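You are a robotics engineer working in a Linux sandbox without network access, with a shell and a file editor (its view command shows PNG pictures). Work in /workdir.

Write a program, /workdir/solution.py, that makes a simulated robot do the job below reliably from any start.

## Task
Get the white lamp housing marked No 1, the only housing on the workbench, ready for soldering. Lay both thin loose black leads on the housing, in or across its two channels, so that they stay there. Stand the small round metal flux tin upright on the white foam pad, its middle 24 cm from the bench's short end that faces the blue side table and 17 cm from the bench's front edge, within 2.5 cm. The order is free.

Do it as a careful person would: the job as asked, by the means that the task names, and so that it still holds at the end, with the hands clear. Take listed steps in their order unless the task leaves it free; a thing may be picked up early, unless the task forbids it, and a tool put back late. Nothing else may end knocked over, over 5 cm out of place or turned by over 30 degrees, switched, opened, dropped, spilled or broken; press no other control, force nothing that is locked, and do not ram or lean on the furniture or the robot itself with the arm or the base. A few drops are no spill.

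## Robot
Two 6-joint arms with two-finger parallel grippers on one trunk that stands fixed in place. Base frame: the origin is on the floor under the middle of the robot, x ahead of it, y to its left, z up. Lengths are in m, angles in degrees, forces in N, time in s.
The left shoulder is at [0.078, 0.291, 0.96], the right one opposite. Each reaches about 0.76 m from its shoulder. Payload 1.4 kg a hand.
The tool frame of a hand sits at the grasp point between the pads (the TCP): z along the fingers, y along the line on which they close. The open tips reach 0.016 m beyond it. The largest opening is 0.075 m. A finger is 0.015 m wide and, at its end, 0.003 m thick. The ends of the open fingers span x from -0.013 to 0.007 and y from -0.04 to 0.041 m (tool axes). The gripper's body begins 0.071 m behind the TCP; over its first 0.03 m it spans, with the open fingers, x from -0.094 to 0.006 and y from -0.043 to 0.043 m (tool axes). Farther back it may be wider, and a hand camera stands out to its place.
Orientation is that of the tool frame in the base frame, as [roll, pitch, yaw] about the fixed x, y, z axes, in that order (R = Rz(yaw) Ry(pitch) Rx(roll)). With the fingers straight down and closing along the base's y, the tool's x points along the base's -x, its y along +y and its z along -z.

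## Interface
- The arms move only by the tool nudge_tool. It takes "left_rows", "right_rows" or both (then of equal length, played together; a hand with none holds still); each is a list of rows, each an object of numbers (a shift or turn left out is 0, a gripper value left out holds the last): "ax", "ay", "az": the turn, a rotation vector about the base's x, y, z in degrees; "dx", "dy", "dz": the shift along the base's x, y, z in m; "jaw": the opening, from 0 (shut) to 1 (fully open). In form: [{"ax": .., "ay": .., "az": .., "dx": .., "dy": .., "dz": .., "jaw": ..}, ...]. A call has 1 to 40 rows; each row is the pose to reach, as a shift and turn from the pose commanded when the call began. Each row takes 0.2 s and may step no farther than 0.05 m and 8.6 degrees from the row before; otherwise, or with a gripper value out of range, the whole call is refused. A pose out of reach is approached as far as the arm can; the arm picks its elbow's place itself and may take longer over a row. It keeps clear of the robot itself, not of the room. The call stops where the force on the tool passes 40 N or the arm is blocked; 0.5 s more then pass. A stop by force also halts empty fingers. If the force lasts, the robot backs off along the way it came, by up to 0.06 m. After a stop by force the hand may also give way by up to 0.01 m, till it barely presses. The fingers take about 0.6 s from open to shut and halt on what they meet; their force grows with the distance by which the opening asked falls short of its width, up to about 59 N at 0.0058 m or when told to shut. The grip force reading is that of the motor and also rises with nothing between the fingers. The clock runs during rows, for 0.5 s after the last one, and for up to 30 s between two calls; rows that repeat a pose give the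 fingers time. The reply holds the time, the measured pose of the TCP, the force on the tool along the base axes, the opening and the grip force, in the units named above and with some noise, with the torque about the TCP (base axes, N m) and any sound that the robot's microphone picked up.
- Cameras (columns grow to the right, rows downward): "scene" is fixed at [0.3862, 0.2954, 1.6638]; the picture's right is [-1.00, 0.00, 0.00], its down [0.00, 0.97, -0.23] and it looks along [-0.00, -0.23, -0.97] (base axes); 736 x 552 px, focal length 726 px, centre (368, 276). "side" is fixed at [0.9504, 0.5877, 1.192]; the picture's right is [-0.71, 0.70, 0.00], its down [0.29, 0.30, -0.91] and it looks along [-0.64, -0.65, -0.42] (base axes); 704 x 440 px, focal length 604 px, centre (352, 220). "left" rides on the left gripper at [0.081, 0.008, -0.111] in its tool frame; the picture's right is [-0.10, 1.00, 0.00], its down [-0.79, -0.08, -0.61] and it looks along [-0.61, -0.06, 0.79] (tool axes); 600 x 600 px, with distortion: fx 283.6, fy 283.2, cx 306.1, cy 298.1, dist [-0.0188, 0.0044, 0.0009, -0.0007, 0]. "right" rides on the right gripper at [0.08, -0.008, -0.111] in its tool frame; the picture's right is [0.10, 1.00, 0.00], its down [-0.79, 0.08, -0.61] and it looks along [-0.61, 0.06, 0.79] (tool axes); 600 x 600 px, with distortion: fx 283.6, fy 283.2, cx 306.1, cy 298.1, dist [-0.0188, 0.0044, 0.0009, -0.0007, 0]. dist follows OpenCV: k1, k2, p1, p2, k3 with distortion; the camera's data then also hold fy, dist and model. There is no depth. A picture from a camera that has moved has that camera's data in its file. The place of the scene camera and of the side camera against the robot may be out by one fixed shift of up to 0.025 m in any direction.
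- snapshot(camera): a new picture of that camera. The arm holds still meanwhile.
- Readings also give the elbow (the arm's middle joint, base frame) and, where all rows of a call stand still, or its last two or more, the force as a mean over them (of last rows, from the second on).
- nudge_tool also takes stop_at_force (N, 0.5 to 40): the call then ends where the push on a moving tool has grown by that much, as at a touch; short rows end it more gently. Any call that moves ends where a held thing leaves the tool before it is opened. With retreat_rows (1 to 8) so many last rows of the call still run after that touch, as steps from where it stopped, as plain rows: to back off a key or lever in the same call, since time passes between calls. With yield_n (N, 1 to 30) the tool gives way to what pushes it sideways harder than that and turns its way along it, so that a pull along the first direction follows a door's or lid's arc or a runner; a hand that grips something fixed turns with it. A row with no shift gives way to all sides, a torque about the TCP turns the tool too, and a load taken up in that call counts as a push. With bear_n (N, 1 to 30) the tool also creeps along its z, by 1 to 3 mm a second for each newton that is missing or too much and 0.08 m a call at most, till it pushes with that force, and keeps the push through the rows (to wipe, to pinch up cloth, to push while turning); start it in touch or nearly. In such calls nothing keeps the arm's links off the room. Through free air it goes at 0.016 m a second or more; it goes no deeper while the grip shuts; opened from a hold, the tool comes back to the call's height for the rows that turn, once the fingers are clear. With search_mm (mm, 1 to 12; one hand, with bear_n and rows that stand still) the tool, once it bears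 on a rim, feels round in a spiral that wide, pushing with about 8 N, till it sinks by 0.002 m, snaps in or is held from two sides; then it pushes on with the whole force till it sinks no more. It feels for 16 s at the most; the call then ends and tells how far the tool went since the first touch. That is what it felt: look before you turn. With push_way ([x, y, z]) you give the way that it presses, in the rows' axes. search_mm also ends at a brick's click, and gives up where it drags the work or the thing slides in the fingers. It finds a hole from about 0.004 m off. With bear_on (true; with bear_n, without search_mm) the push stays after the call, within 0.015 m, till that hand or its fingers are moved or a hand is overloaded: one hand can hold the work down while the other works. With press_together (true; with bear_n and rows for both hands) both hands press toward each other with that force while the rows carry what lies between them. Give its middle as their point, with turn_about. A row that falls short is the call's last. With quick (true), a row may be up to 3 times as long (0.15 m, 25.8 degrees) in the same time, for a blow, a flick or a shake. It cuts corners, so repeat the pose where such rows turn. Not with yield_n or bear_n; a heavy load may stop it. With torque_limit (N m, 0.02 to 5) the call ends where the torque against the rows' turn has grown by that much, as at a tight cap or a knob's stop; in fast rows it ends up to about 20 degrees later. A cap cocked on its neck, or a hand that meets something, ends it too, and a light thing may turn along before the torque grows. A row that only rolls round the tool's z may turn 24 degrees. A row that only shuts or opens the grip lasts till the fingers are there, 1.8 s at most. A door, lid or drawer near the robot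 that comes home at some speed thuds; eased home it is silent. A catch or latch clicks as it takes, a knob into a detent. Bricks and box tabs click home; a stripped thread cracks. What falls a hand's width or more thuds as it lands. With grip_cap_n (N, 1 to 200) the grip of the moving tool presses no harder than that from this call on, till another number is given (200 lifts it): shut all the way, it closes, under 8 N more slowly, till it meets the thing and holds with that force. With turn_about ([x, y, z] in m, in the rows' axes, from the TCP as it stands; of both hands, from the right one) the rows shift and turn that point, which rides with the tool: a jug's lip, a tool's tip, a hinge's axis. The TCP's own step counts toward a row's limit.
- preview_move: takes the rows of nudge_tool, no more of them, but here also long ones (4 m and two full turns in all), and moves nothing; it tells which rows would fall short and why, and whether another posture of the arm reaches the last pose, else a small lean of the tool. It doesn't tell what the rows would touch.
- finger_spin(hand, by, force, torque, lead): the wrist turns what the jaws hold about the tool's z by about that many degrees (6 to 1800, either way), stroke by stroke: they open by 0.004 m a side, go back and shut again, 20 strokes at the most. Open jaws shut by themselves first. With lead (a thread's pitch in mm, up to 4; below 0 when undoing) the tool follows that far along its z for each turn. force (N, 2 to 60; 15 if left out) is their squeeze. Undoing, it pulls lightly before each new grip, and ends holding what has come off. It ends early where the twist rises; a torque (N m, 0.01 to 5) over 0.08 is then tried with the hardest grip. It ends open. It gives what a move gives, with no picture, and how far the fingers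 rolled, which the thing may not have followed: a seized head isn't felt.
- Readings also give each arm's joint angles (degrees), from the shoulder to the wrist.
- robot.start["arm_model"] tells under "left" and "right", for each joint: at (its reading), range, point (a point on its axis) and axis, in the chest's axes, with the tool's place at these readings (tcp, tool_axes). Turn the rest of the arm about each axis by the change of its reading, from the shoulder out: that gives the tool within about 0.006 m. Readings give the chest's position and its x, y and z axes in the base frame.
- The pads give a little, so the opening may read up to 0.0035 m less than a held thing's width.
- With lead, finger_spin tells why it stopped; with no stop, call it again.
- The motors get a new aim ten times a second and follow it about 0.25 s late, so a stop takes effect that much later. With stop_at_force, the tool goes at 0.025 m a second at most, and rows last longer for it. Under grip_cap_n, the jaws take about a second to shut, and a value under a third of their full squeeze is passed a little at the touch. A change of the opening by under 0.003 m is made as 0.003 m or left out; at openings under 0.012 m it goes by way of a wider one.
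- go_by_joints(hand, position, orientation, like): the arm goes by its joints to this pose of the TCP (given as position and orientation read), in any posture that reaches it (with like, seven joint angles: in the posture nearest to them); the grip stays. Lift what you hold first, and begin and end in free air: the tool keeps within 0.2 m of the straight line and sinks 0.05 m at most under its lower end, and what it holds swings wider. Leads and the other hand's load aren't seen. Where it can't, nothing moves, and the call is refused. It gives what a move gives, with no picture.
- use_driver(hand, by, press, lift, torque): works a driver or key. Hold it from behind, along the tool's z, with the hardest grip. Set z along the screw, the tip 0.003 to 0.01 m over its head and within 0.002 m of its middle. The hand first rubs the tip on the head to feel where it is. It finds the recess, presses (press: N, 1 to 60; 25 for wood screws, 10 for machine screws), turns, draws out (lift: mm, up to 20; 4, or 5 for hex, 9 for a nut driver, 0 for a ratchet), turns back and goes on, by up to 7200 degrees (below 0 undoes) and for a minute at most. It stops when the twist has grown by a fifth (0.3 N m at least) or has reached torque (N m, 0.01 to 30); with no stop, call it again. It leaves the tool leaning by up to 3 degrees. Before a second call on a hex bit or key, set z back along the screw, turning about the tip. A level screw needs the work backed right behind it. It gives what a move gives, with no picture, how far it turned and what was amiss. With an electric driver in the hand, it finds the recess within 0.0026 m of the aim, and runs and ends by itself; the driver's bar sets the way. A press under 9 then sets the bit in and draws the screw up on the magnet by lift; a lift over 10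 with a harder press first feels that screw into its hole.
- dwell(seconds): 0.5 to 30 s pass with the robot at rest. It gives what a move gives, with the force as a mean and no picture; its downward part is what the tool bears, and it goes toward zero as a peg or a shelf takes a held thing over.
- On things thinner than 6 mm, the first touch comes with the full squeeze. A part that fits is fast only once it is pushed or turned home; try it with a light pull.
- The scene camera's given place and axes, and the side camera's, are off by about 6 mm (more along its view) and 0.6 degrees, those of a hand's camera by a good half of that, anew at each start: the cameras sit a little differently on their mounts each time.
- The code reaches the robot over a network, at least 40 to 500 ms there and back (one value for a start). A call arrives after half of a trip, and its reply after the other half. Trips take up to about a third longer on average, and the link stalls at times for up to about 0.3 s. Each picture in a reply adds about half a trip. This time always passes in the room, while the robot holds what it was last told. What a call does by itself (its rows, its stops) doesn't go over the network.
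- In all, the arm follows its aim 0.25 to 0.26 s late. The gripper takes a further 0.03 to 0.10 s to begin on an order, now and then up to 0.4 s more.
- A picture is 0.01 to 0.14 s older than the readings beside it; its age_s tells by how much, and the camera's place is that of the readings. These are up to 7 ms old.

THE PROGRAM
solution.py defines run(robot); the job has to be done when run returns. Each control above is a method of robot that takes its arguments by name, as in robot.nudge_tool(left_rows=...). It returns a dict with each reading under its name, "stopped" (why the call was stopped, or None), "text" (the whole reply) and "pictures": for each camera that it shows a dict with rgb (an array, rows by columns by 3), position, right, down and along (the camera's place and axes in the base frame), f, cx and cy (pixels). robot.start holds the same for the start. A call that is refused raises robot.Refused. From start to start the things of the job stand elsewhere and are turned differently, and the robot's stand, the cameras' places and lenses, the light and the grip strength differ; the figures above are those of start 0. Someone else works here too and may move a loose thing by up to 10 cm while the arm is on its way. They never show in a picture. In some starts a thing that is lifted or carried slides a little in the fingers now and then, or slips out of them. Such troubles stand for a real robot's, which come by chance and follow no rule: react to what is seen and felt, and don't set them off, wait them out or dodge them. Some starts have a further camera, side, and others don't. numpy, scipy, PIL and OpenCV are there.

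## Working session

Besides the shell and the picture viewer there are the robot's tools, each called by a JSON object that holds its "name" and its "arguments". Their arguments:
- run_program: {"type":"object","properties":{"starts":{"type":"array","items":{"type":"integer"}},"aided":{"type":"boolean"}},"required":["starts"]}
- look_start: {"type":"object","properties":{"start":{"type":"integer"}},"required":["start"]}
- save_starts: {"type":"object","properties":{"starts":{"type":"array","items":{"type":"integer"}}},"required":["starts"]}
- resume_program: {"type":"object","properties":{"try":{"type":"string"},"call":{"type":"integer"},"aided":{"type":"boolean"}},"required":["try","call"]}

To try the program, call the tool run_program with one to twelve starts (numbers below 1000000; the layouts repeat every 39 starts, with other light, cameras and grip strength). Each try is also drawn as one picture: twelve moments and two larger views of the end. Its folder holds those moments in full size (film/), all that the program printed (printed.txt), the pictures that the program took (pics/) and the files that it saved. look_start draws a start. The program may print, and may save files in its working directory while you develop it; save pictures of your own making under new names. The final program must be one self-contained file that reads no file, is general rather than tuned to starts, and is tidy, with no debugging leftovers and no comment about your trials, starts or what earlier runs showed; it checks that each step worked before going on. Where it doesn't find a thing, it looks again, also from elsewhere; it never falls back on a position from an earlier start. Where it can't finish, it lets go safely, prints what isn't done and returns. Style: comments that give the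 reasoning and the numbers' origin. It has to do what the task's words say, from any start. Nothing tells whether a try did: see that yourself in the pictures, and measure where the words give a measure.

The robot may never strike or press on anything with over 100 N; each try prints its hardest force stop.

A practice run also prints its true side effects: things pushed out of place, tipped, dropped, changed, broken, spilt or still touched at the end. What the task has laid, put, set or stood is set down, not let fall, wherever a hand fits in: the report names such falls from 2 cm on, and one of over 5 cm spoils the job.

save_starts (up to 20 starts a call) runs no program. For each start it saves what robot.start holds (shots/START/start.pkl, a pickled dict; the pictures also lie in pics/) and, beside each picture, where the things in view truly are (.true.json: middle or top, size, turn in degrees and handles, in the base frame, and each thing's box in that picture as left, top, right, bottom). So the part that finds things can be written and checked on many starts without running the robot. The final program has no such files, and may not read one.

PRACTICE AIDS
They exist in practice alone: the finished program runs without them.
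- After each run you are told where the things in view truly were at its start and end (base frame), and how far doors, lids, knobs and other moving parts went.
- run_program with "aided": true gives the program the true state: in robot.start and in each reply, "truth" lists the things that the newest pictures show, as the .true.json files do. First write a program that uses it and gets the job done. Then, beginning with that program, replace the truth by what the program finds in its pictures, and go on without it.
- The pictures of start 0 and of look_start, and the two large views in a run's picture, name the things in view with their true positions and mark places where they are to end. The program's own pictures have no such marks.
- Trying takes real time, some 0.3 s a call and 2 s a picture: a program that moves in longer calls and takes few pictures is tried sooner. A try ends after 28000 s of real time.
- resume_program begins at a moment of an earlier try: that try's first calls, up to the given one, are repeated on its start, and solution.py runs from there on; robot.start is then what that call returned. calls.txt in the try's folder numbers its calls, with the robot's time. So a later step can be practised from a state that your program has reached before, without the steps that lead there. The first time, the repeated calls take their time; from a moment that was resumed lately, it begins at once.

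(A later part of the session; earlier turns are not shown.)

View /workdir/view/a.png

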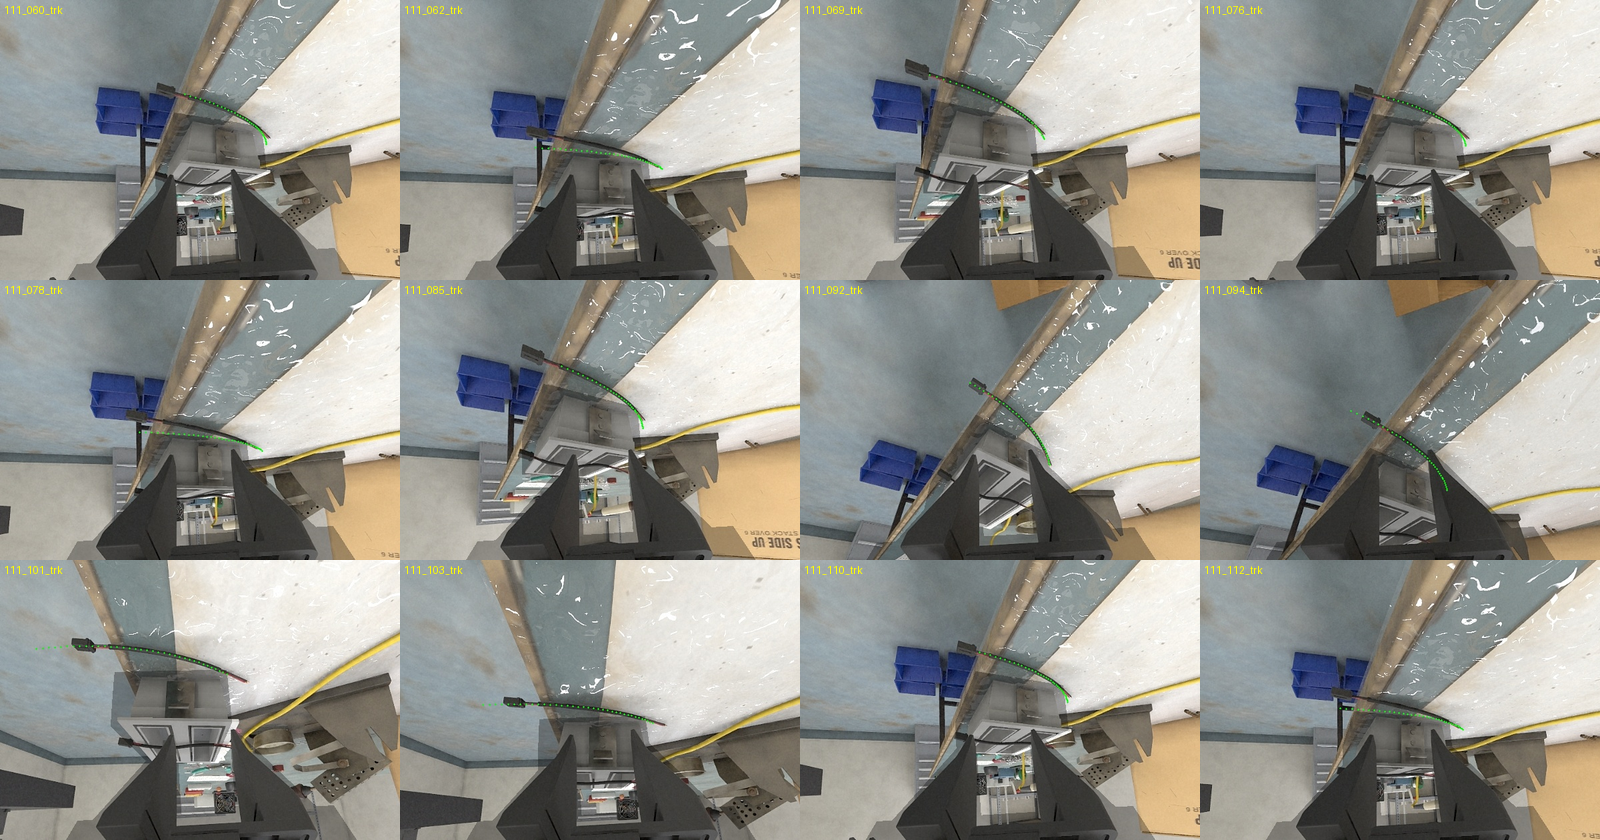

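```bash
cd /workdir && ls && wc -l src/*.py && cat src/a_base.py src/b_see.py
```

```text
dev
pics
runs
shots
solution.py
src
src_v1
src_v2
start0
view
  123 src/a_base.py
  106 src/b_see.py
  129 src/c_leads.py
  107 src/d_tin.py
  238 src/e_arm.py
  121 src/f_plan.py
  398 src/g_job.py
   44 src/y_debug.py
 1266 total
import contextlib
import itertools

import cv2
import numpy as np
from scipy import ndimage
from scipy.spatial import cKDTree
from scipy.spatial.transform import Rotation

UP = np.array([0.0, 0.0, 1.0])
BENCH_Z = 0.760
PAD_Z = 0.762
LEAD_Z = 0.766
HOUSING_Z = 0.811
LAID_Z = HOUSING_Z + 0.004
FLANGE = np.array([0.0709, 0.0491])
GASKET = np.array([0.0618, 0.0154])
CHANNEL_OFFSET = 0.0226
WORK_AREA = np.array([[0.25, -0.35], [0.90, 0.58]])


def turn(axis, degrees):
    """Rotation matrices about one axis, for an angle or an array of angles."""
    vector = np.radians(degrees)[..., None] * np.asarray(axis, float)
    return Rotation.from_rotvec(vector.reshape(-1, 3)).as_matrix().reshape(vector.shape + (3,))


def heading(degrees):
    angle = np.radians(degrees)
    return np.stack([np.cos(angle), np.sin(angle), 0 * angle], -1)


def bearing(vector):
    return np.degrees(np.arctan2(vector[..., 1], vector[..., 0]))


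def at_height(xy, z):
    xy = np.asarray(xy, float)[..., :2]
    return np.concatenate([xy, np.broadcast_to(z, xy.shape[:-1])[..., None]], -1)


def polyline(corners, step=0.004):
    corners = np.asarray(corners, float)
    return np.vstack([np.linspace(a, b, int(np.linalg.norm(b - a) / step) + 2)
                      for a, b in zip(corners, corners[1:])])


def climb(score, start, spread, rounds=14, size=300):
    """Maximise score (rows of parameters -> values) by sampling round the best rows so far."""
    rng = np.random.default_rng(0)
    spread = np.asarray(spread, float)
    best = start + spread * rng.normal(size=(4 * size, len(spread)))
    values = score(best)
    for k in range(rounds):
        keep = np.argsort(-values)[:size // 10]
        best, values = best[keep], values[keep]
        a, b, c = best[rng.integers(len(best), size=(3, size))]
        trial = a + 0.6 * (b - c) + 0.3 * 0.8 ** k * spread * rng.normal(size=a.shape)
        best, values = np.vstack([best, trial]), np.r_[values, score(trial)]
    return best[values.argmax()], values.max()


class View:
    """One picture with the geometry of its camera."""

    def __init__(self, picture, shift=0.0):
        self.rgb = picture["rgb"].astype(np.float32)
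        self.position = np.array(picture["position"]) + shift
        self.axes = np.array([picture["right"], picture["down"], picture["along"]])
        self.focal = np.array([picture["f"], picture.get("fy", picture["f"])])
        self.centre = np.array([picture["cx"], picture["cy"]])
        self.dist = picture.get("dist", np.zeros(5))
        self.hidden = np.zeros(self.rgb.shape[:2], np.float32)

    def project(self, points):
        local = (points - self.position) @ self.axes.T
        depth = np.maximum(local[..., 2], 1e-3)
        x, y = np.clip(local[..., 0] / depth, -2, 2), np.clip(local[..., 1] / depth, -2, 2)
        k1, k2, p1, p2, k3 = self.dist
        r2 = x * x + y * y
        gain = 1 + r2 * (k1 + r2 * (k2 + r2 * k3))
        return self.centre + self.focal * np.stack([x * gain + 2 * p1 * x * y + p2 * (r2 + 2 * x * x),
                                                    y * gain + p1 * (r2 + 2 * y * y) + 2 * p2 * x * y], -1)

    def outline(self, points):
        """A mask of the picture's part that a convex body with these points covers."""
        return cv2.fillConvexPoly(np.zeros_like(self.hidden), cv2.convexHull(np.int32(self.project(points))), 1.0)

    def shade(self, blur=0.6):
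        """Log brightness, in which contrasts don't depend on the light."""
        return np.log(cv2.GaussianBlur(self.rgb.mean(2), (0, 0), blur) + 10)


def lookup(image, pixels, outside=0.0):
    """Bilinear samples of an image at an array of (column, row) pairs."""
    grid = pixels.reshape(-1, pixels.shape[-2], 2).astype(np.float32)
    values = cv2.remap(image, grid, None, cv2.INTER_LINEAR, borderValue=(outside,) * 4)
    return values.reshape(pixels.shape[:-1] + image.shape[2:])


class Chart:
    """A view redrawn from straight above on a level plane: rows along x, columns along y."""

    def __init__(self, view, z, area=WORK_AREA, pitch=0.001):
        self.low, self.pitch, self.z = np.asarray(area[0])[:2], pitch, z
        axes = [np.arange(area[0][k], area[1][k], pitch) for k in (0, 1)]
        self.xy = np.stack(np.meshgrid(*axes, indexing="ij"), -1)
        pixels = view.project(at_height(self.xy, z))
        self.rgb = lookup(view.rgb, pixels)
        self.seen = lookup(view.hidden, pixels, 1.0) < 0.01
        self.matt = cv2.morphologyEx(self.rgb, cv2.MORPH_OPEN, self.disc(0.003))
        bright = self.matt[self.seen] if self.seen.any() else np.ones((1, 3))
        self.white = np.median(bright[bright[:, 1] >= np.percentile(bright[:, 1], 85)], axis=0)

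    def disc(self, radius):
        return cv2.getStructuringElement(cv2.MORPH_ELLIPSE, (2 * round(radius / self.pitch) + 1,) * 2)

    def tone(self, image):
        """Log colour against the white of the pad, free of exposure and colour cast."""
        return np.log((image + 8) / (self.white + 8)).astype(np.float32)

    def at(self, image, points):
        return lookup(image.astype(np.float32), ((points[..., :2] - self.low) / self.pitch)[..., ::-1])


def find_bench(view):
    """The front corner at the short end, and the directions from it into the bench."""
    chart = Chart(view, BENCH_Z)
    tone = cv2.GaussianBlur(chart.tone(chart.matt), (0, 0), 1.0)
    brown = np.where(chart.seen & (tone[..., 1] < -0.35), tone[..., 0] - tone[..., 2], np.nan)
    middle = WORK_AREA.mean(0)
    depth, run = np.arange(-0.33, 0.0, 0.001), np.arange(-0.46, 0.46, 0.002)

    def strip(angle):
        grid = middle + depth[:, None, None] * heading(angle)[:2] + run[:, None] * heading(angle + 90)[:2]
        band = chart.at(brown, grid)
        ridge = band - np.maximum(np.roll(band, 9, 0), np.roll(band, -9, 0))
        return np.clip(np.nan_to_num(ridge), 0, 0.25) / 0.25, grid

    angle = max(np.arange(-15.0, 15.1, 1.0), key=lambda a: strip(a)[0].sum(1).max())
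    angle = max(angle + np.arange(-0.75, 0.8, 0.25), key=lambda a: strip(a)[0].sum(1).max())
    ridge, grid = strip(angle)
    row = ndimage.gaussian_filter1d(ridge.sum(1), 2).argmax()
    if ridge[row].sum() * 0.002 < 0.10:
        return None
    inward, along = heading(angle)[:2], heading(angle + 90)[:2]
    band = grid[row] + np.arange(0.008, 0.14, 0.002)[:, None, None] * inward
    colour = chart.at(tone, band)
    plain = (chart.at(chart.seen, band) > 0.99)
    pad = ndimage.binary_opening(plain & (colour[..., 1] > -0.3), np.ones((15, 40)))
    if not pad.any():
        return None
    pad = ndimage.binary_dilation(pad, iterations=3)
    plain &= ~pad
    glint = chart.at(cv2.blur(np.float32(chart.tone(chart.rgb)[..., 1] - tone[..., 1] > 0.3), (2, 2)), band)

    def step(values, width):
        """What each place along the edge has just before it, less what it has just after."""
        kernel = np.r_[np.ones(width), 0, -np.ones(width)] / width
        return ndimage.correlate1d(values, kernel, axis=min(1, values.ndim - 1))

    usable = ndimage.minimum_filter1d(plain, 7, axis=1)
    count = usable.sum(0) + 10
    change = np.linalg.norm(step(np.stack([colour[..., 1], 4 * (colour[..., 0] - colour[..., 1]),
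                                           4 * (colour[..., 2] - colour[..., 1])], -1), 3), axis=-1)
    cues = np.array([(np.minimum(change / 0.3, 1) * usable).sum(0) / count,
                     np.clip(step((glint * plain).sum(0) / (plain.sum(0) + 10), 8) / 0.1, 0, 1),
                     np.clip(step(ridge[row - 2:row + 3].max(0), 12) / 0.7, 0, 1)])
    pad_end = np.flatnonzero(pad.any(0))[-1]
    total = cues.sum(0) * (run > run[pad_end] - 0.01) * (usable.sum(0) > 8)
    column = total.argmax()
    D('  bench', cues[:, column], ridge[row].sum() * 0.002, angle, np.where(np.abs(run-run[column])>0.015,total,0).max())  #D
    if total[column] < 0.8:
        return None
    return grid[row, column] - 0.0045 * inward, inward, -along


def housing_pattern(a, b):
    """Log brightness of the housing's top at a along it and b across; nan beside it."""
    local = np.abs(np.stack([a, np.abs(b) - CHANNEL_OFFSET], -1))
    value = np.where((local < GASKET + 0.001).all(-1), -1.0, 0.0)
    return np.where((np.abs(a) < FLANGE[0]) & (np.abs(b) < FLANGE[1]), value, np.nan)


def placed(points, poses):
    """Model points under many poses: rows of x, y, z, yaw and two tilts (degrees)."""
    R = Rotation.from_euler("zxy", poses[:, 3:6], degrees=True).as_matrix()
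    return poses[:, None, :3] + points @ R.transpose(0, 2, 1)


def find_housing(view, area=WORK_AREA, tilt=0.0, expected=None):
    """The middle of the housing's top as x, y, z, yaw of its long side and two tilts."""
    chart = Chart(view, HOUSING_Z, area, 0.002)
    tone = np.clip(chart.tone(chart.rgb)[..., 1], -0.8, -0.2) + 0.5
    tone = np.where(chart.seen, tone, 0).astype(np.float32)
    u, v = np.meshgrid(*[np.arange(-44, 45) * chart.pitch] * 2, indexing="ij")
    best = (-1.0,)
    for yaw in range(0, 180, 5):
        c, s = heading(yaw)[:2]
        pattern = housing_pattern(u * c + v * s, v * c - u * s)
        kernel = np.nan_to_num(pattern - np.nanmean(pattern))
        match = cv2.filter2D(tone, -1, kernel / np.abs(kernel).sum(), borderType=cv2.BORDER_CONSTANT)
        best = max(best, (match.max(), yaw, match.argmax()))
    guesses = [np.r_[chart.xy.reshape(-1, 2)[best[2]], HOUSING_Z, best[1], 0, 0], expected]

    def frame(half, grow, offsets=(CHANNEL_OFFSET, -CHANNEL_OFFSET)):
        t, one = np.linspace(-0.8, 0.8, 9), np.ones(9)
        side = np.vstack([np.c_[t * half[0], one * (half[1] + grow)], np.c_[one * (half[0] + grow), t * half[1]]])
        return at_height(np.vstack([sign * side + [0, offset] for offset in offsets for sign in (1, -1)]), 0.0)

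    def fit(pairs, blur, start, spread):
        light, dark = (np.vstack(points) for points in zip(*pairs))
        shade = view.shade(blur)

        def score(poses):
            a, b = (lookup(shade, view.project(placed(points, poses))) for points in (light, dark))
            return np.tanh(2 * (a - b)).mean(1)

        return climb(score, start, spread, size=200)

    broad = [(frame(GASKET, 0.004), frame(GASKET, -0.006)), (frame(FLANGE, -0.002, [0]), frame(FLANGE, 0.002, [0]))]
    fine = [(frame(GASKET, 0.003), frame(GASKET, 0)), (frame(GASKET, -0.0022), frame(GASKET, 0)),
            (frame(GASKET, -0.0022), frame(GASKET, -0.005))]
    spread = np.array([0.004, 0.004, 0.012, 2.0, tilt, tilt])
    rough = [fit(broad, 2.0, guess, spread)[0] for guess in guesses if guess is not None]
    pose, value = max((fit(broad + fine, 0.6, pose, spread * [0.4, 0.4, 0.7, 0.5, 0.5, 0.5]) for pose in rough),
                      key=lambda found: found[1])
    D('  housing', pose, best[0], value)  #D
    return pose if value > 0.3 else None
```

```bash
cd /workdir && cat src/c_leads.py src/d_tin.py
```

```text
LEAD_LENGTH = 0.14


def find_cable(view, area=WORK_AREA):
    """Points of the iron's yellow cable."""
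    chart = Chart(view, LEAD_Z, area, 0.002)
    tone = chart.tone(chart.rgb)
    yellow = (tone[..., 1] - tone[..., 2] > 0.55) & (tone[..., 0] - tone[..., 1] < 0.3) & (tone[..., 1] > -0.7)
    broad = cv2.dilate(cv2.erode(np.uint8(yellow), chart.disc(0.008)), chart.disc(0.014))
    return at_height(chart.xy[yellow & chart.seen & (broad == 0)], LEAD_Z)


def trace(chart, ridge, middle, yaw, bend):
    """Follow a dark line from a rough arc to both of its ends; gives its points, or None."""
    run, aside = np.arange(-0.13, 0.131, 0.002), np.arange(-0.04, 0.0401, 0.001)
    arc = middle + run[:, None] * heading(yaw)[:2] + (bend * run ** 2 / 2)[:, None] * heading(yaw + 90)[:2]
    grid = arc[:, None] + aside[:, None] * heading(yaw + 90)[:2]
    gain = chart.at(ridge, grid) - 0.3
    centre = len(run) // 2
    halves = []
    for part in (gain[centre:], gain[centre::-1]):
        total, choices = np.zeros(len(aside)), []
        for row in part[::-1]:
            options = np.stack([np.zeros_like(total), np.roll(total, 1) - 0.25, total, np.roll(total, -1) - 0.25])
            choices.append(options.argmax(0))
            total = row + options.max(0)
        halves.append((total, choices[::-1]))
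    first = np.argmax(halves[0][0] + halves[1][0] - 100 * (np.abs(aside) > 0.005))
    cells = []
    for sign, (_, choices) in zip((1, -1), halves):
        column = first
        for k, choice in enumerate(choices):
            cells.append((centre + sign * k, column))
            if choice[column] == 0:
                break
            column = (column + choice[column] - 2) % len(aside)
    rows, columns = np.array(sorted(set(cells))).T
    if len(rows) < 10:
        return None
    offset = np.polyval(np.polyfit(run[rows], aside[columns], 4), run[rows])
    return arc[rows] + offset[:, None] * heading(yaw + 90)[:2]


def dark_lines(chart, darkness=0.55):
    """How much each place looks like a thin black line on a lighter ground, from 0 to 1."""
    green = cv2.GaussianBlur(chart.tone(chart.matt)[..., 1], (0, 0), 0.7)
    ground = cv2.morphologyEx(green, cv2.MORPH_CLOSE, chart.disc(0.007))
    ridge = np.clip((ground - green - 0.15) / 0.45, 0, 1) * np.clip((-darkness - green) / 0.3, 0, 1)
    return ridge * (ground > -1.15) * ndimage.binary_erosion(chart.seen, iterations=3)


def new_lines(chart, before):
    """How much each place looks like a thin line that an earlier chart doesn't have, from 0 to 1."""
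    darker = cv2.GaussianBlur((before.tone(before.matt) - chart.tone(chart.matt))[..., 1], (0, 0), 0.7).clip(0)
    return np.clip((darker - cv2.morphologyEx(darker, cv2.MORPH_OPEN, chart.disc(0.007)) - 0.1) / 0.3, 0, 1)


def find_leads(chart, ridge, faint, yaws=range(0, 180, 5), cover=0.8):
    """Centre lines of the leads, the clearest first: spotted on the map ridge, traced on the map faint."""
    D.ridge = chart, ridge.copy()  #D
    ridge, run, leads = ridge.copy(), np.linspace(-0.05, 0.05, 26), []
    for _ in range(4):
        broad, seeds = cv2.dilate(ridge, chart.disc(0.002)), chart.xy[::2, ::2][ridge[::2, ::2] > 0.5]
        if not len(seeds):
            break
        best = (0.0,)
        for yaw, bend in itertools.product(yaws, (-6, -3, 0, 3, 6)):
            shape = run[:, None] * heading(yaw)[:2] + (bend * run ** 2 / 2)[:, None] * heading(yaw + 90)[:2]
            share = chart.at(broad, seeds[:, None] + shape).mean(1)
            best = max(best, (share.max(), share.argmax(), yaw, bend))
        D('  lead candidate', best[0], seeds[best[1]])  #D
        line = trace(chart, faint, seeds[best[1]], *best[2:]) if best[0] > cover else None
        if line is None:
            break
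        D('    strength', 'length', np.linalg.norm(line[-1] - line[0]))  #D
        if 0.075 < np.linalg.norm(line[-1] - line[0]) < 0.19:
            leads.append(at_height(line, chart.z))
        near = np.zeros(ridge.shape, np.uint8)
        cv2.polylines(near, [np.int32((line - chart.low)[:, ::-1] / chart.pitch)], False, 1, 9)
        ridge[near > 0] = 0
    return leads


def track_lead(view, line, about, aside, lengthwise):
    """How far a lead lies from its expected line, judged mostly near its point about; None if it isn't there."""
    weight = 0.3 + np.exp(-(np.linalg.norm(line - about, axis=1) / 0.03) ** 2)
    line = raised(view, line, about[2])
    chart = Chart(view, about[2], [about - 0.16, about + 0.16])
    ridge, seen = dark_lines(chart, 0.4), ndimage.binary_erosion(chart.seen, iterations=5)
    along, across = heading(bearing(line[-1] - line[0]) + np.array([0.0, 90.0]))
    a, b, twist = options(np.linspace(-lengthwise, lengthwise, 13), np.linspace(-aside, aside, 61), range(-10, 11, 2))
    shifts = a[:, None] * along + b[:, None] * across
    lines = about + shifts[:, None] + (line - about) @ turn(UP, twist).transpose(0, 2, 1)
    match = chart.at(np.where(seen, cv2.GaussianBlur(ridge, (0, 0), 1.5), 0.4), lines) @ weight / weight.sum()
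    best = (match - 50 * (shifts ** 2).sum(1)).argmax()
    visible = weight * chart.at(seen, lines[best][None])[0] / weight.sum()
    found = chart.at(cv2.dilate(ridge, chart.disc(0.005)), lines[best][None])[0]
    D('  track', a[best], b[best], twist[best], 'seen', visible.sum(), 'cover', found @ visible / (visible.sum() + 1e-9))  #D
    D.line = lines[best]  #D
    return shifts[best] if visible.sum() > 0.25 and found @ visible > 0.7 * visible.sum() else None


def held_end(view, tip, toward):
    """The end of a held lead that points to the hand's camera, and whether it is sure to be the end."""
    chart = Chart(view, tip[2], [tip - 0.16, tip + 0.16])
    ridge, run = dark_lines(chart, 0.4), np.linspace(0.008, 0.03, 12)[:, None]
    yaws = bearing(toward) + np.arange(-35, 36, 2.5)
    yaw = yaws[chart.at(ridge, tip + run * heading(yaws)[:, None]).mean(1).argmax()]
    line = trace(chart, ridge, (tip + 0.02 * heading(yaw))[:2], yaw, 0)
    if line is None:
        return tip, False
    beyond = line[-1] + np.linspace(0.004, 0.012, 5)[:, None] * heading(bearing(line[-1] - line[-8]))[:2]
    clear = chart.at(chart.seen * (chart.tone(chart.matt)[..., 1] > -0.5), beyond[None])
    D.line = at_height(line, tip[2])  #D
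    return at_height(line[-1], tip[2]), clear.min() > 0.9


def within(pose, half, points, margin=0.0):
    """Which points lie over a rectangle with these half sides."""
    local = (points[..., :2] - pose[:2]) @ turn(UP, pose[3])[:2, :2]
    return (np.abs(local) < half + margin).all(-1)


def raised(view, points, height):
    """Where the rays from the camera through the points pass the level height."""
    rays = points - view.position
    return view.position + rays * ((height - view.position[2]) / rays[..., 2])[..., None]


PLATE = np.array([0.087, 0.0605])
PLATE_Z = 0.772
STAND_RODS = [
    (0.004, [(0.051, -0.038, 0.83), (-0.003, -0.038, 0.83), (-0.012, -0.004, 0.83), (-0.014, 0.03, 0.83), (0.05, 0.05, 0.815)]),
    (0.006, [(0.011, 0.051, 0.772), (0.063, 0.052, 0.845), (0.085, 0.051, 0.772), (0.045, 0.051, 0.80)]),
    (0.006, [(0.008, -0.041, 0.772), (0.053, -0.041, 0.855), (0.085, -0.041, 0.772), (0.045, -0.041, 0.80)]),
    (0.024, [(0.031, -0.066, 0.862), (0.098, -0.050, 0.82)]),
    (0.013, [(0.013, -0.068, 0.86), (-0.009, -0.074, 0.863), (-0.097, -0.105, 0.876), (-0.125, -0.112, 0.879)]),
    (0.004, [(-0.125, -0.112, 0.875), (-0.097, -0.113, 0.80), (-0.087, -0.11, 0.77)])]
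TIN_RADIUS, TIN_HEIGHT, FLUX_DEPTH = 0.031, 0.023, 0.011


def find_stand(view, bench):
    """The soldering stand's pose, from its dark, warm-coloured plate and the iron's cream handle."""
    chart = Chart(view, PLATE_Z, pitch=0.002)
    tone = chart.tone(cv2.GaussianBlur(view.rgb, (0, 0), 1.0))
    warm = tone[..., 0] - tone[..., 2]
    dark = np.float32((warm > 0.0) & (tone[..., 1] < -0.8) | (tone[..., 1] < -1.4)) * (1 - view.hidden)
    cream = np.float32((warm > 0.1) & (warm < 0.55) & (tone[..., 1] > -0.6))
    corners = np.array([[1, 1], [1, -1], [-1, -1], [-1, 1], [1, 1]])
    parts = [(1.0, dark, at_height(polyline(corners * (PLATE - 0.005), 0.01), PLATE_Z)),
             (-1.0, dark, at_height(polyline(corners * (PLATE + 0.006), 0.01), PLATE_Z)),
             (0.4, dark, polyline(STAND_RODS[3][1])),
             (0.4, cream, polyline([(-0.04, -0.085, 0.868), (-0.09, -0.102, 0.875)]))]
    mass = cv2.blur(lookup(dark, view.project(at_height(chart.xy, PLATE_Z))), (50, 50))
    mass *= on_bench(bench, chart.xy, 0.08) * cv2.dilate(np.float32(chart.tone(chart.matt)[..., 1] > -0.3), chart.disc(0.08))

    def score(rows):
        poses = np.c_[rows[:, :2], 0 * rows[:, 2], rows[:, 2], 0 * rows[:, :2]]
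        return sum(weight * lookup(image, view.project(placed(points, poses))).mean(1) for weight, image, points in parts)

    middle = chart.xy.reshape(-1, 2)[mass.argmax()]
    pose, value = max((climb(score, np.r_[middle, yaw], [0.025, 0.025, 25], size=150) for yaw in range(0, 360, 60)),
                      key=lambda found: found[1])
    D('  stand', pose, value)  #D
    return np.r_[pose[:2], 0, pose[2], 0, 0] if value > 1.0 else None


def on_bench(bench, points, margin):
    corner, inward, along = bench
    return ((points[..., :2] - corner) @ inward > margin) & ((points[..., :2] - corner) @ along > margin)


def fit_tin(view, rim, spread):
    """Pose of the tin's rim near a guess, from the bright rim, the flux's edge and the foot."""
    radial = heading(np.arange(0, 360, 6.0))

    def flanks(radius, depth, width):
        """Points on a circle of the tin, and beside it as the camera sees it: inside and outside."""
        circle = radius * radial - depth * UP
        normal = np.cross(np.cross(UP, radial), view.position - rim - circle)
        normal *= width / np.linalg.norm(normal, axis=1, keepdims=True)
        return circle, circle - normal, circle + normal

    toward = (view.position - rim) / (view.position - rim)[2]
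    near = radial @ toward[:3] > 0.15 * np.linalg.norm(toward[:2]) + 0.05
    lip = flanks(TIN_RADIUS, 0.001, 0.0023)
    flux = flanks(TIN_RADIUS - 0.0033, FLUX_DEPTH, 0.0015)
    open_to_view = np.linalg.norm((flux[1] - flux[1][:, 2:] * toward)[:, :2], axis=1) < TIN_RADIUS - 0.003
    foot = flanks(TIN_RADIUS - 0.002, TIN_HEIGHT, 0.0015)
    groups = [*lip, flux[1][open_to_view], flux[2][open_to_view], foot[1][near], foot[2][near]]
    points, cuts = np.vstack(groups), np.cumsum([len(group) for group in groups])[:-1]
    shade = view.shade()

    def score(rows):
        values = lookup(shade, view.project(placed(points, np.insert(rows, 3, 0, axis=1))))
        top, inner, outer, paste, wall, side, ground = np.split(values, cuts, axis=1)
        terms = [np.maximum(top - inner, 0), np.abs(top - outer), paste - wall, 0.6 * np.abs(side - ground)]
        unlikely = ((np.hypot(rows[:, 3], rows[:, 4]) - 5).clip(0) / 5) ** 2 + ((rows[:, 2] - rim[2]) / 0.02) ** 2
        return np.tanh(3 * np.hstack(terms)).mean(1) - 0.04 * unlikely

    found, value = climb(score, np.r_[rim, 0, 0], spread, rounds=18)
    return np.insert(found, 3, 0), value


def find_tin(view, area, rim_height, least=1.2):
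    """The rim's middle: a pale, yellowish disc inside a darker ring that fits the tin's outline."""
    chart = Chart(view, PAD_Z + TIN_HEIGHT, area, 0.002)
    tone = chart.tone(cv2.GaussianBlur(chart.matt, (0, 0), 0.7))
    yellow, light = tone[..., 1] - tone[..., 2], tone[..., 1]
    flux = np.clip((yellow + 0.03) / 0.15, 0, 1) * (yellow < 0.6) * (tone[..., 0] - light < 0.13) * (light > -1.05)
    flux = cv2.blur(np.float32(flux * chart.seen), (15, 15))
    pale, dark = cv2.blur(light, (4, 4)), cv2.erode(light, chart.disc(0.004))
    ring = [np.clip(chart.at(pale, chart.xy + 0.018 * way) - chart.at(dark, chart.xy + 0.031 * way), -0.1, 0.3) / 0.3
            for way in heading(np.arange(0, 360, 22.5))[:, :2]]
    promise = np.mean(ring, axis=0) * np.sqrt(np.maximum(flux, 0))
    found = []
    for _ in range(5):
        middle = chart.xy.reshape(-1, 2)[promise.argmax()]
        if promise.max() > 0.2:
            pose, value = fit_tin(view, np.r_[middle, rim_height(middle)], [0.004, 0.004, 0, 0, 0])
            found.append((value + promise.max(), pose[:3]))
            D('  tin candidate', pose[:2], value, promise.max()) if value + promise.max() > 1.1 else 0  #D
        promise[np.linalg.norm(chart.xy - middle, axis=-1) < 0.03] = 0
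    value, rim = max(found, key=lambda f: f[0], default=(0, None))
    return rim if value > least else None


def track_tin(view, rim, spread):
    """The tin's pose near where it is expected, as a hand's camera sees it, and how well it fits."""
    guesses = [rim]
    if spread > 0.008:
        guesses.append(find_tin(view, [rim[:2] - 0.09, rim[:2] + 0.09], lambda xy: rim[2], 0.0))
    return max((fit_tin(view, guess, [min(spread, 0.008)] * 3 + [3, 3]) for guess in guesses if guess is not None),
               key=lambda found: found[1])
```

```bash
cd /workdir && cat src/e_arm.py src/f_plan.py
```

```text
TIP = np.array([0.006, 0.0, 0.016])
CAMERA = np.array([0.081, 0.0, -0.111])
FULL_OPENING = 0.075
HELD = (0.0007, 0.0075)
FINGER_Z = np.array([-0.06, -0.04, -0.016, 0.0, 0.014, 0.016])
FINGER_THICK = np.array([0.030, 0.0205, 0.0099, 0.0058, 0.0036, 0.003])
FINGER_BACK = np.array([-0.094, -0.07, -0.042, -0.024, -0.008, -0.007])
FINGER_RELIEF = np.array([0.009, 0.0066, 0.0033, 0.0015, 0.0006, 0.0005])
HAND_BOXES = [((-0.098, -0.045, -0.085), (0.006, 0.045, -0.058)), ((-0.098, -0.03, -0.19), (-0.014, 0.03, -0.085)),
              ((-0.014, -0.012, -0.116), (0.07, 0.012, -0.106)), ((0.067, -0.022, -0.126), (0.096, 0.022, -0.096))]
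JOINT_LAG = np.array([0.22, 0.85, 0.5, 0.35, 0.25, 0.27])
ELBOW, WRIST = 2, 3


class Setback(Exception):
    """A step didn't go as planned; the hand withdraws and the bench is surveyed afresh."""


def attitude(yaw, lean):
    """Fingers down, their ends swung by lean toward the heading yaw, closing level across it."""
    return turn(UP, yaw) @ turn([0, 1, 0], -np.asarray(lean, float)) @ np.diag([-1.0, 1.0, -1.0])


def rotvec(matrices):
    return Rotation.from_matrix(matrices).as_rotvec()


def box(low, high, step):
    sides = [np.linspace(a, b, int((b - a) / step) + 2) for a, b in zip(low, high)]
    points = np.stack(np.meshgrid(*sides), -1).reshape(-1, 3)
    return points[((points == low) | (points == high)).any(1)]


def finger_points(opening):
    """Surface points of one finger in the tool frame; the other is its mirror image in y."""
    points = []
    for z in np.linspace(0.016, -0.06, 13):
        thick, back = np.interp(z, FINGER_Z, FINGER_THICK), np.interp(z, FINGER_Z, FINGER_BACK)
        points.append(polyline([(TIP[0], opening / 2, z), (TIP[0], opening / 2 + thick, z),
                                (back, opening / 2 + thick, z), (back, opening / 2, z)], 0.009))
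    return np.unique(np.vstack(points), axis=0)


def hand_points(opening):
    """Surface points of the whole hand, from the fingertip."""
    finger = finger_points(opening)
    return np.vstack([finger, finger * [1, -1, 1]] + [box(*corners, 0.016) for corners in HAND_BOXES]) - TIP


def descent(J, error):
    """Damped least-squares joint steps in degrees; each row of J is one joint's effect."""
    return np.degrees(np.linalg.solve(J @ J.transpose(0, 2, 1) + 2e-5 * np.eye(6), J @ error[..., None]))[..., 0]


class Chain:
    """Kinematics of one arm up to the fingertip, for many postures at a time."""

    def __init__(self, start, name):
        model, chest, axes = start["arm_model"][name], np.array(start["chest position"]), np.array(start["chest axes"])
        self.used = np.diff(model["range"])[:, 0] > 0
        self.zero, self.range = np.array(model["at"])[self.used], np.array(model["range"])[self.used]
        self.points = chest + np.array(model["point"])[self.used] @ axes
        self.axes = np.array(model["axis"])[self.used] @ axes
        self.axes /= np.linalg.norm(self.axes, axis=1, keepdims=True)
        self.R = Rotation.from_matrix((np.array(model["tool_axes"]) @ axes).T).as_matrix()
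        self.tip = chest + np.array(model["tcp"]) @ axes + self.R @ TIP

    def forward(self, q, joints=False):
        R, shift, points, axes = np.tile(np.eye(3), (len(q), 1, 1)), np.zeros((len(q), 3)), [], []
        for point, axis, angle in zip(self.points, self.axes, (q - self.zero).T):
            points.append(R @ point + shift)
            axes.append(R @ axis)
            R = R @ turn(axis, angle)
            shift = points[-1] - R @ point
        pose = R @ self.tip + shift, R @ self.R
        return pose + (np.stack(points, 1), np.stack(axes, 1)) if joints else pose

    def limits(self, q, spare):
        low, high = self.range[:, 0] + spare + 0 * q, self.range[:, 1] - spare + 0 * q
        if spare:
            low[:, ELBOW] = 24 + 3 * spare
            high[:, WRIST] = np.minimum(high[:, WRIST], 78 - spare + 0.4 * (q[:, ELBOW] - 40).clip(0))
        return low, high

    def solve(self, tips, Rs, seed=None, spare=3.0):
        """Joint angles for the poses, kept spare degrees inside their ranges, and which poses they reach."""
        tips, Rs = np.reshape(tips, (-1, 3)), np.reshape(Rs, (-1, 3, 3))
        q = np.zeros((len(tips), 6)) + (self.zero * [0, 1, 1, 1, 1, 0] if seed is None else seed)
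        q = np.clip(q, *self.limits(q, spare))
        for _ in range(30):
            tip, R, points, axes = self.forward(q, True)
            error = np.hstack([tips - tip, 0.06 * rotvec(Rs @ R.transpose(0, 2, 1))])
            J = np.concatenate([np.cross(axes, tip[:, None] - points), 0.06 * axes], 2)
            step = descent(J, error)
            low, high = self.limits(q, spare)
            held = (q <= low) & (step < 0) | (q >= high) & (step > 0)
            if held.any():
                step = descent(J * ~held[..., None], error)
            largest = np.abs(step).max(1, keepdims=True)
            q = np.clip(q + step * 25 / np.maximum(largest, 25), low, high)
            if largest.max() < 0.005:
                break
        return q, np.linalg.norm(error, axis=1) < 0.0005

    def line(self, q, tip, R=None, pace=0.02):
        """Postures that take the fingertip from the posture q straight to a pose."""
        (tip0,), (R0,) = self.forward(q[None])
        swing = np.zeros(3) if R is None else rotvec(R @ R0.T)
        count = int(max(np.linalg.norm(tip - tip0) / pace, np.linalg.norm(swing) / 0.1)) + 1
        share = np.linspace(0, 1, count + 1)[1:, None]
        return self.solve(tip0 + share * (tip - tip0), Rotation.from_rotvec(share * swing).as_matrix() @ R0, q)[0]

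    def sweep(self, q, goal, pace):
        """Postures evenly between two others; unlike a straight line, they keep within the joints' ranges."""
        tips, Rs = self.forward(np.linspace(q, goal, 9))
        length = np.linalg.norm(np.diff(tips, axis=0), axis=1).sum()
        swing = np.linalg.norm(rotvec(Rs[1:] @ Rs[:-1].transpose(0, 2, 1)), axis=1).sum()
        return np.linspace(q, goal, int(max(length / pace, swing / 0.11)) + 2)[1:]


class Hand:
    def __init__(self, robot, name):
        self.robot, self.name, self.chain = robot, name, Chain(robot.start, name)
        self.mount, self.bias = np.zeros(3), np.zeros(3)
        self.load = self.grasp = None
        self.tried = []
        self.note(robot.start)
        self.aim = self.q
        side = np.sign(self.chain.points[0, 1])
        self.rest = self.chain.solve(self.chain.points[0] + [0.16, 0.24 * side, 0.08], attitude(52.0 * side, 0.0))[0][0]

    def note(self, reply):
        self.R = Rotation.from_euler("xyz", reply[self.name + "_orientation"], degrees=True).as_matrix()
        self.tip = reply[self.name + "_position"] + self.R @ TIP - self.bias
        self.opening = reply[self.name + "_opening"]
        self.q = self.chain.solve(self.tip, self.R, np.array(reply[self.name + "_joint angles"])[self.chain.used], 0)[0][0]

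    def correct(self, bias):
        """Take an offset out of all positions that the arm reads."""
        self.bias, self.tip = self.bias + bias, self.tip - bias
        self.chain.points, self.chain.tip = self.chain.points - bias, self.chain.tip - bias

    def parked(self):
        return np.abs(self.q - self.rest).max() < 6

    def send(self, aims, jaw=None):
        """Play joint aims as rows."""
        aims = np.vstack([self.chain.sweep(a, b, 0.045) for a, b in zip(np.vstack([self.aim, aims]), aims)])
        for first in range(0, len(aims), 40):
            part = aims[first:first + 40]
            tips, Rs = self.chain.forward(np.vstack([self.aim, part]))
            tcp = tips - Rs @ TIP
            moves = np.hstack([tcp[1:] - tcp[0], np.degrees(rotvec(Rs[1:] @ Rs[0].T))])
            rows = [dict(zip(("dx", "dy", "dz", "ax", "ay", "az"), move)) for move in moves.tolist()]
            if jaw is not None:
                rows = [dict(row, jaw=jaw / FULL_OPENING) for row in rows]
            self.aim, before = part[-1], self.aim
            try:
                self.play(rows)
            except self.robot.Refused as why:
                self.aim = before
                raise Setback(f"a move was refused: {why}")

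    def play(self, rows):
        reply = self.robot.nudge_tool(**{self.name + "_rows": rows})
        self.note(reply)
        D.moved(self, self.chain.forward(self.aim[None])[0][0], reply)  #D
        if reply["stopped"]:
            self.aim = self.q
        if self.load is not None and self.opening < HELD[0]:
            self.load = None
            raise Setback("the thing slipped from the fingers")
        if reply["stopped"]:
            raise Setback(reply["stopped"])

    def follow(self, path, jaw=None):
        """Move through free air along postures."""
        aims, lead = [], self.aim - self.q
        for step, q in zip(np.diff(np.vstack([self.q, path]), axis=0), path):
            lead = np.where(np.abs(step) > 0.04, JOINT_LAG * np.sign(step), lead)
            aims.append(q + lead)
        self.send(np.array(aims), jaw)
        self.aim = self.aim + 0.5 * (self.q - path[-1]).clip(-2, 2)
        D('       miss', ((self.tip - self.chain.forward(path[-1:])[0][0]) * 1000).round(), 'elbow', round(self.q[2]), round(self.q[3]))  #D
        if np.linalg.norm(self.tip - self.chain.forward(path[-1:])[0][0]) > 0.035:
            raise Setback("the hand didn't get where it was sent")

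    def move(self, tip, R=None, jaw=None, pace=0.02):
        self.follow(self.chain.line(self.q, tip, R, pace), jaw)

    def grip(self, opening):
        self.play([{"jaw": opening / FULL_OPENING}])

    def touch_down(self, floor):
        """Sink in 5 mm steps till two of them together gain under 3.5 mm; False if floor comes first."""
        q, tip, R, heights = self.q, self.tip, self.R, []
        while self.tip[2] > floor and tip[2] > floor - 0.02:
            tip = tip - 0.005 * UP
            goal = self.chain.solve(tip, R, q)[0][0]
            self.send((goal + JOINT_LAG * np.sign(goal - q))[None])
            q = goal
            heights.append(self.tip[2])
            if len(heights) > 2 and heights[-3] - heights[-1] < 0.0035:
                return True
        return False

    def ease(self):
        """Take the push off what the hand touches."""
        self.send(self.q[None])

    def view(self):
        view = View(self.robot.snapshot(camera=self.name)["pictures"][self.name], -self.R @ self.mount - self.bias)
        finger = finger_points(self.opening)
        for points in (finger, finger * [1, -1, 1], box(*HAND_BOXES[0], 0.02) * [1, 1.3, 1], box(*HAND_BOXES[1], 0.02)):
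            view.hidden = np.maximum(view.hidden, view.outline(self.tip + (points - TIP) @ self.R.T))
        return view

    def calibrate(self, shots):
        """Find how far the camera sits from its stated place, by the outline of the open fingers."""
        z, half, edge, inward = np.linspace(0.014, -0.035, 12), FULL_OPENING / 2, [], []
        for side in (-1, 1):
            edge += [np.c_[0 * z + TIP[0], side * (half + np.interp(z, FINGER_Z, FINGER_THICK)), z],
                     np.c_[np.interp(z, FINGER_Z, FINGER_BACK), side * (half + np.interp(z, FINGER_Z, FINGER_RELIEF)), z],
                     [(TIP[0], side * (half + 0.0017), 0.0167)] * 3]
            inward += [[(0, -side, 0)] * len(z), [(0, side, 0)] * len(z), [(-0.7, 0, -0.7)] * 3]
        edge, inward = np.vstack(edge) - TIP, 0.0007 * np.vstack(inward)
        shots = [(view, np.log(cv2.GaussianBlur(view.rgb, (0, 0), 1.0) + 10), tip, R) for view, tip, R in shots]

        def score(shifts):
            total = 0
            for view, colour, tip, R in shots:
                a, b = (lookup(colour, view.project(tip + (edge + way * inward + shifts[:, None]) @ R.T)) for way in (1, -1))
                total = total + np.tanh(2 * np.abs(a - b).mean(-1)).mean(1)
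            return total

        self.mount = climb(score, np.zeros(3), [0.0035] * 3)[0]


class Obstacles:
    """What stands on the bench, as balls; shift is how far from them a hand's camera has found the things."""

    def __init__(self, parts):
        self.tree = cKDTree(np.vstack([np.zeros((1, 3))] + [points for _, points in parts]))
        self.radii = np.concatenate([[0.0]] + [np.full(len(points), radius) for radius, points in parts] + [[0.0]])
        self.shift = np.zeros(3)

    def gap(self, points, tips, Rs):
        """For each pose, how near the points that ride with the hand come to anything (up to 4 cm)."""
        world = tips[:, None] + points @ Rs.transpose(0, 2, 1) - self.shift
        distance, nearest = self.tree.query(world, distance_upper_bound=0.06)
        lever = np.linalg.norm(points, axis=1)
        room = np.minimum(distance - self.radii[nearest], np.where(lever > 0.1, world[..., 2] - PAD_Z, np.inf))
        return (room - 0.05 * lever).min(1).clip(max=0.04)


def options(*ranges):
    return np.array(list(itertools.product(*ranges)), float).T


def pose_cost(hand, tips, Rs, points, obstacles, cost):
    """Add to cost what tight room is worth; poses out of reach, also from 4 cm higher, cost infinitely much."""
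    q, able = hand.chain.solve(tips, Rs, spare=6)
    cost = np.where(able, cost + ((58 - q[:, ELBOW]).clip(0) / 15) ** 2, np.inf)
    for tip, R in hand.tried:
        cost += 2 * np.exp(-((tips - tip) ** 2).sum(1) / 0.02 ** 2 - ((Rs - R) ** 2).sum((1, 2)) / 0.5 ** 2)
    if able.any():
        gap = obstacles.gap(points, tips[able], Rs[able])
        above = hand.chain.solve(tips[able] + 0.04 * UP, Rs[able], q[able])[1]
        cost[able] += np.where(above & (gap > 0.0), 10 * (1 - gap / 0.015).clip(0) ** 2, np.inf)
    return cost


def held_lead(R, end):
    """A pinched lead in the tool's axes: from its end on the camera's side through the tip and on along the jaws."""
    onward = -heading(bearing(R[:, 0])) * max(LEAD_LENGTH - np.linalg.norm(end), 0.0)
    return (polyline([end, np.zeros(3), onward]) + 0.002 * UP) @ R


def lead_grasps(hand, line, housing, obstacles):
    """Ways to pinch a lead, the best first: cost, tip, attitude, opening, and the end on the camera's side."""
    shift, sense, skew, lean = options(range(-18, 19, 6), (0, 180), range(-60, 61, 15), range(10, 46, 7))
    index = np.int32(len(line) // 2 + shift).clip(4, len(line) - 5)
    tips = line[index] - (LEAD_Z - PAD_Z) * UP
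    yaws = bearing(line[index + 4] - line[index - 4]) + sense + skew
    Rs, openings = attitude(yaws, lean), 0.026 + 0.0003 * np.abs(skew)
    ends = -heading(yaws) * (LEAD_LENGTH / 2 + np.where(sense, -0.002, 0.002) * shift)[:, None]
    sight = obstacles.gap(np.linspace(0.25, 1, 8)[:, None] * (CAMERA - TIP), tips + 0.02 * UP, Rs)
    cost = (shift / 12) ** 2 + (skew / 25) ** 2 + ((lean - 17) / 20) ** 2 + 4 * (1 - sight / 0.02).clip(0, 1)
    judged = tips + 0.018 * UP * within(housing, FLANGE, tips, -0.012)[:, None]
    for opening in np.unique(openings):
        some = openings == opening
        cost[some] = pose_cost(hand, judged[some], Rs[some], hand_points(opening), obstacles, cost[some])
    return [(cost[k], tips[k], Rs[k], openings[k], ends[k]) for k in np.argsort(cost)[:40] if np.isfinite(cost[k])]


def lead_place(hand, R, load, housing, laid, obstacles):
    """The best way to lay the held lead across both channels: cost, tip and attitude."""
    slot, sense, slant = options(np.arange(-0.04, 0.041, 0.01), (0, 180), range(-40, 41, 10))
    flat = load @ R.T
    turns = turn(UP, housing[3] + 90 + sense + slant - bearing(flat[-1] - flat[0]))
    lines = flat @ turns.transpose(0, 2, 1)
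    tips = at_height(housing[:2] + slot[:, None] * heading(housing[3])[:2] - lines.mean(1)[:, :2], HOUSING_Z)
    cost = (slant / 20) ** 2 + ((np.abs(slot) - 0.02) / 0.015) ** 2
    if laid:
        apart = cKDTree(np.vstack(laid)[:, :2]).query((tips[:, None] + lines)[..., :2])[0].min(1)
        cost += 10 * (1 - apart / 0.022).clip(0) ** 2
    else:
        cost += 0.3 * (slot * (heading(housing[3]) @ (hand.chain.points[0] - housing[:3])) > 0)
    cost = pose_cost(hand, tips + 0.018 * UP, turns @ R, hand_points(0.016), obstacles, cost)
    best = cost.argmin()
    return cost[best], tips[best], turns[best] @ R


PINCH_DEPTH, PINCH_OPENING = 0.010, 0.021


def tin_points(rim):
    ring = (TIN_RADIUS + 0.001) * heading(np.arange(0, 360, 12.0))
    return rim + np.vstack([ring, ring - TIN_HEIGHT * UP, 0.5 * ring - TIN_HEIGHT * UP])


def wall_point(rim, R, side):
    """Where the fingertips pinch the wall: on the line of closing, down by the flux."""
    return rim + side * (TIN_RADIUS - 0.002) * R[..., 1] - PINCH_DEPTH * UP


def tin_plan(hand, rim, spots, obstacles):
    """The best way to pinch the tin and stand it on the first of the spots that allows it.

    Gives the cost, the side of the wall, the attitude, the spot and the attitude there.
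    """
    side, yaw, lean = options((1, -1), range(-180, 180, 6), range(10, 50, 3))
    Rs, points = attitude(yaw, lean), hand_points(PINCH_OPENING)
    cost = pose_cost(hand, wall_point(rim, Rs, side[:, None]), Rs, points, obstacles, ((lean - 20) / 25) ** 2)
    if np.isinf(cost.min()):
        return (np.inf,)
    grasp, swing = options(np.argsort(cost)[:min(60, np.isfinite(cost).sum())], range(-90, 91, 15))
    grasp = np.int32(grasp)
    turned = turn(UP, swing) @ Rs[grasp]
    for spot in spots:
        total = pose_cost(hand, wall_point(spot, turned, side[grasp, None]), turned, points, obstacles,
                          cost[grasp] + (swing / 90) ** 2)
        best = total.argmin()
        if total[best] < cost.min() + 4:
            return total[best], side[grasp[best]], Rs[grasp[best]], spot, turned[best]
    return (np.inf,)


def refuge(hand, spots, obstacles):
    """Tip and attitude that set the hand's load down on the first of the spots with room for it, or None."""
    index, swing = options(range(len(spots)), range(-120, 121, 30))
    Rs = turn(UP, swing) @ hand.grasp
    loads = hand.load @ Rs.transpose(0, 2, 1)
    tips = at_height(spots[np.int32(index)] - loads.mean(1), PAD_Z - loads[..., 2].min(1))
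    points = np.vstack([hand_points(PINCH_OPENING), hand.load])
    cost = pose_cost(hand, tips + 0.01 * UP, Rs, points, obstacles, 0.1 * index + (swing / 90) ** 2)
    return (tips[cost.argmin()], Rs[cost.argmin()]) if np.isfinite(cost.min()) else None
```

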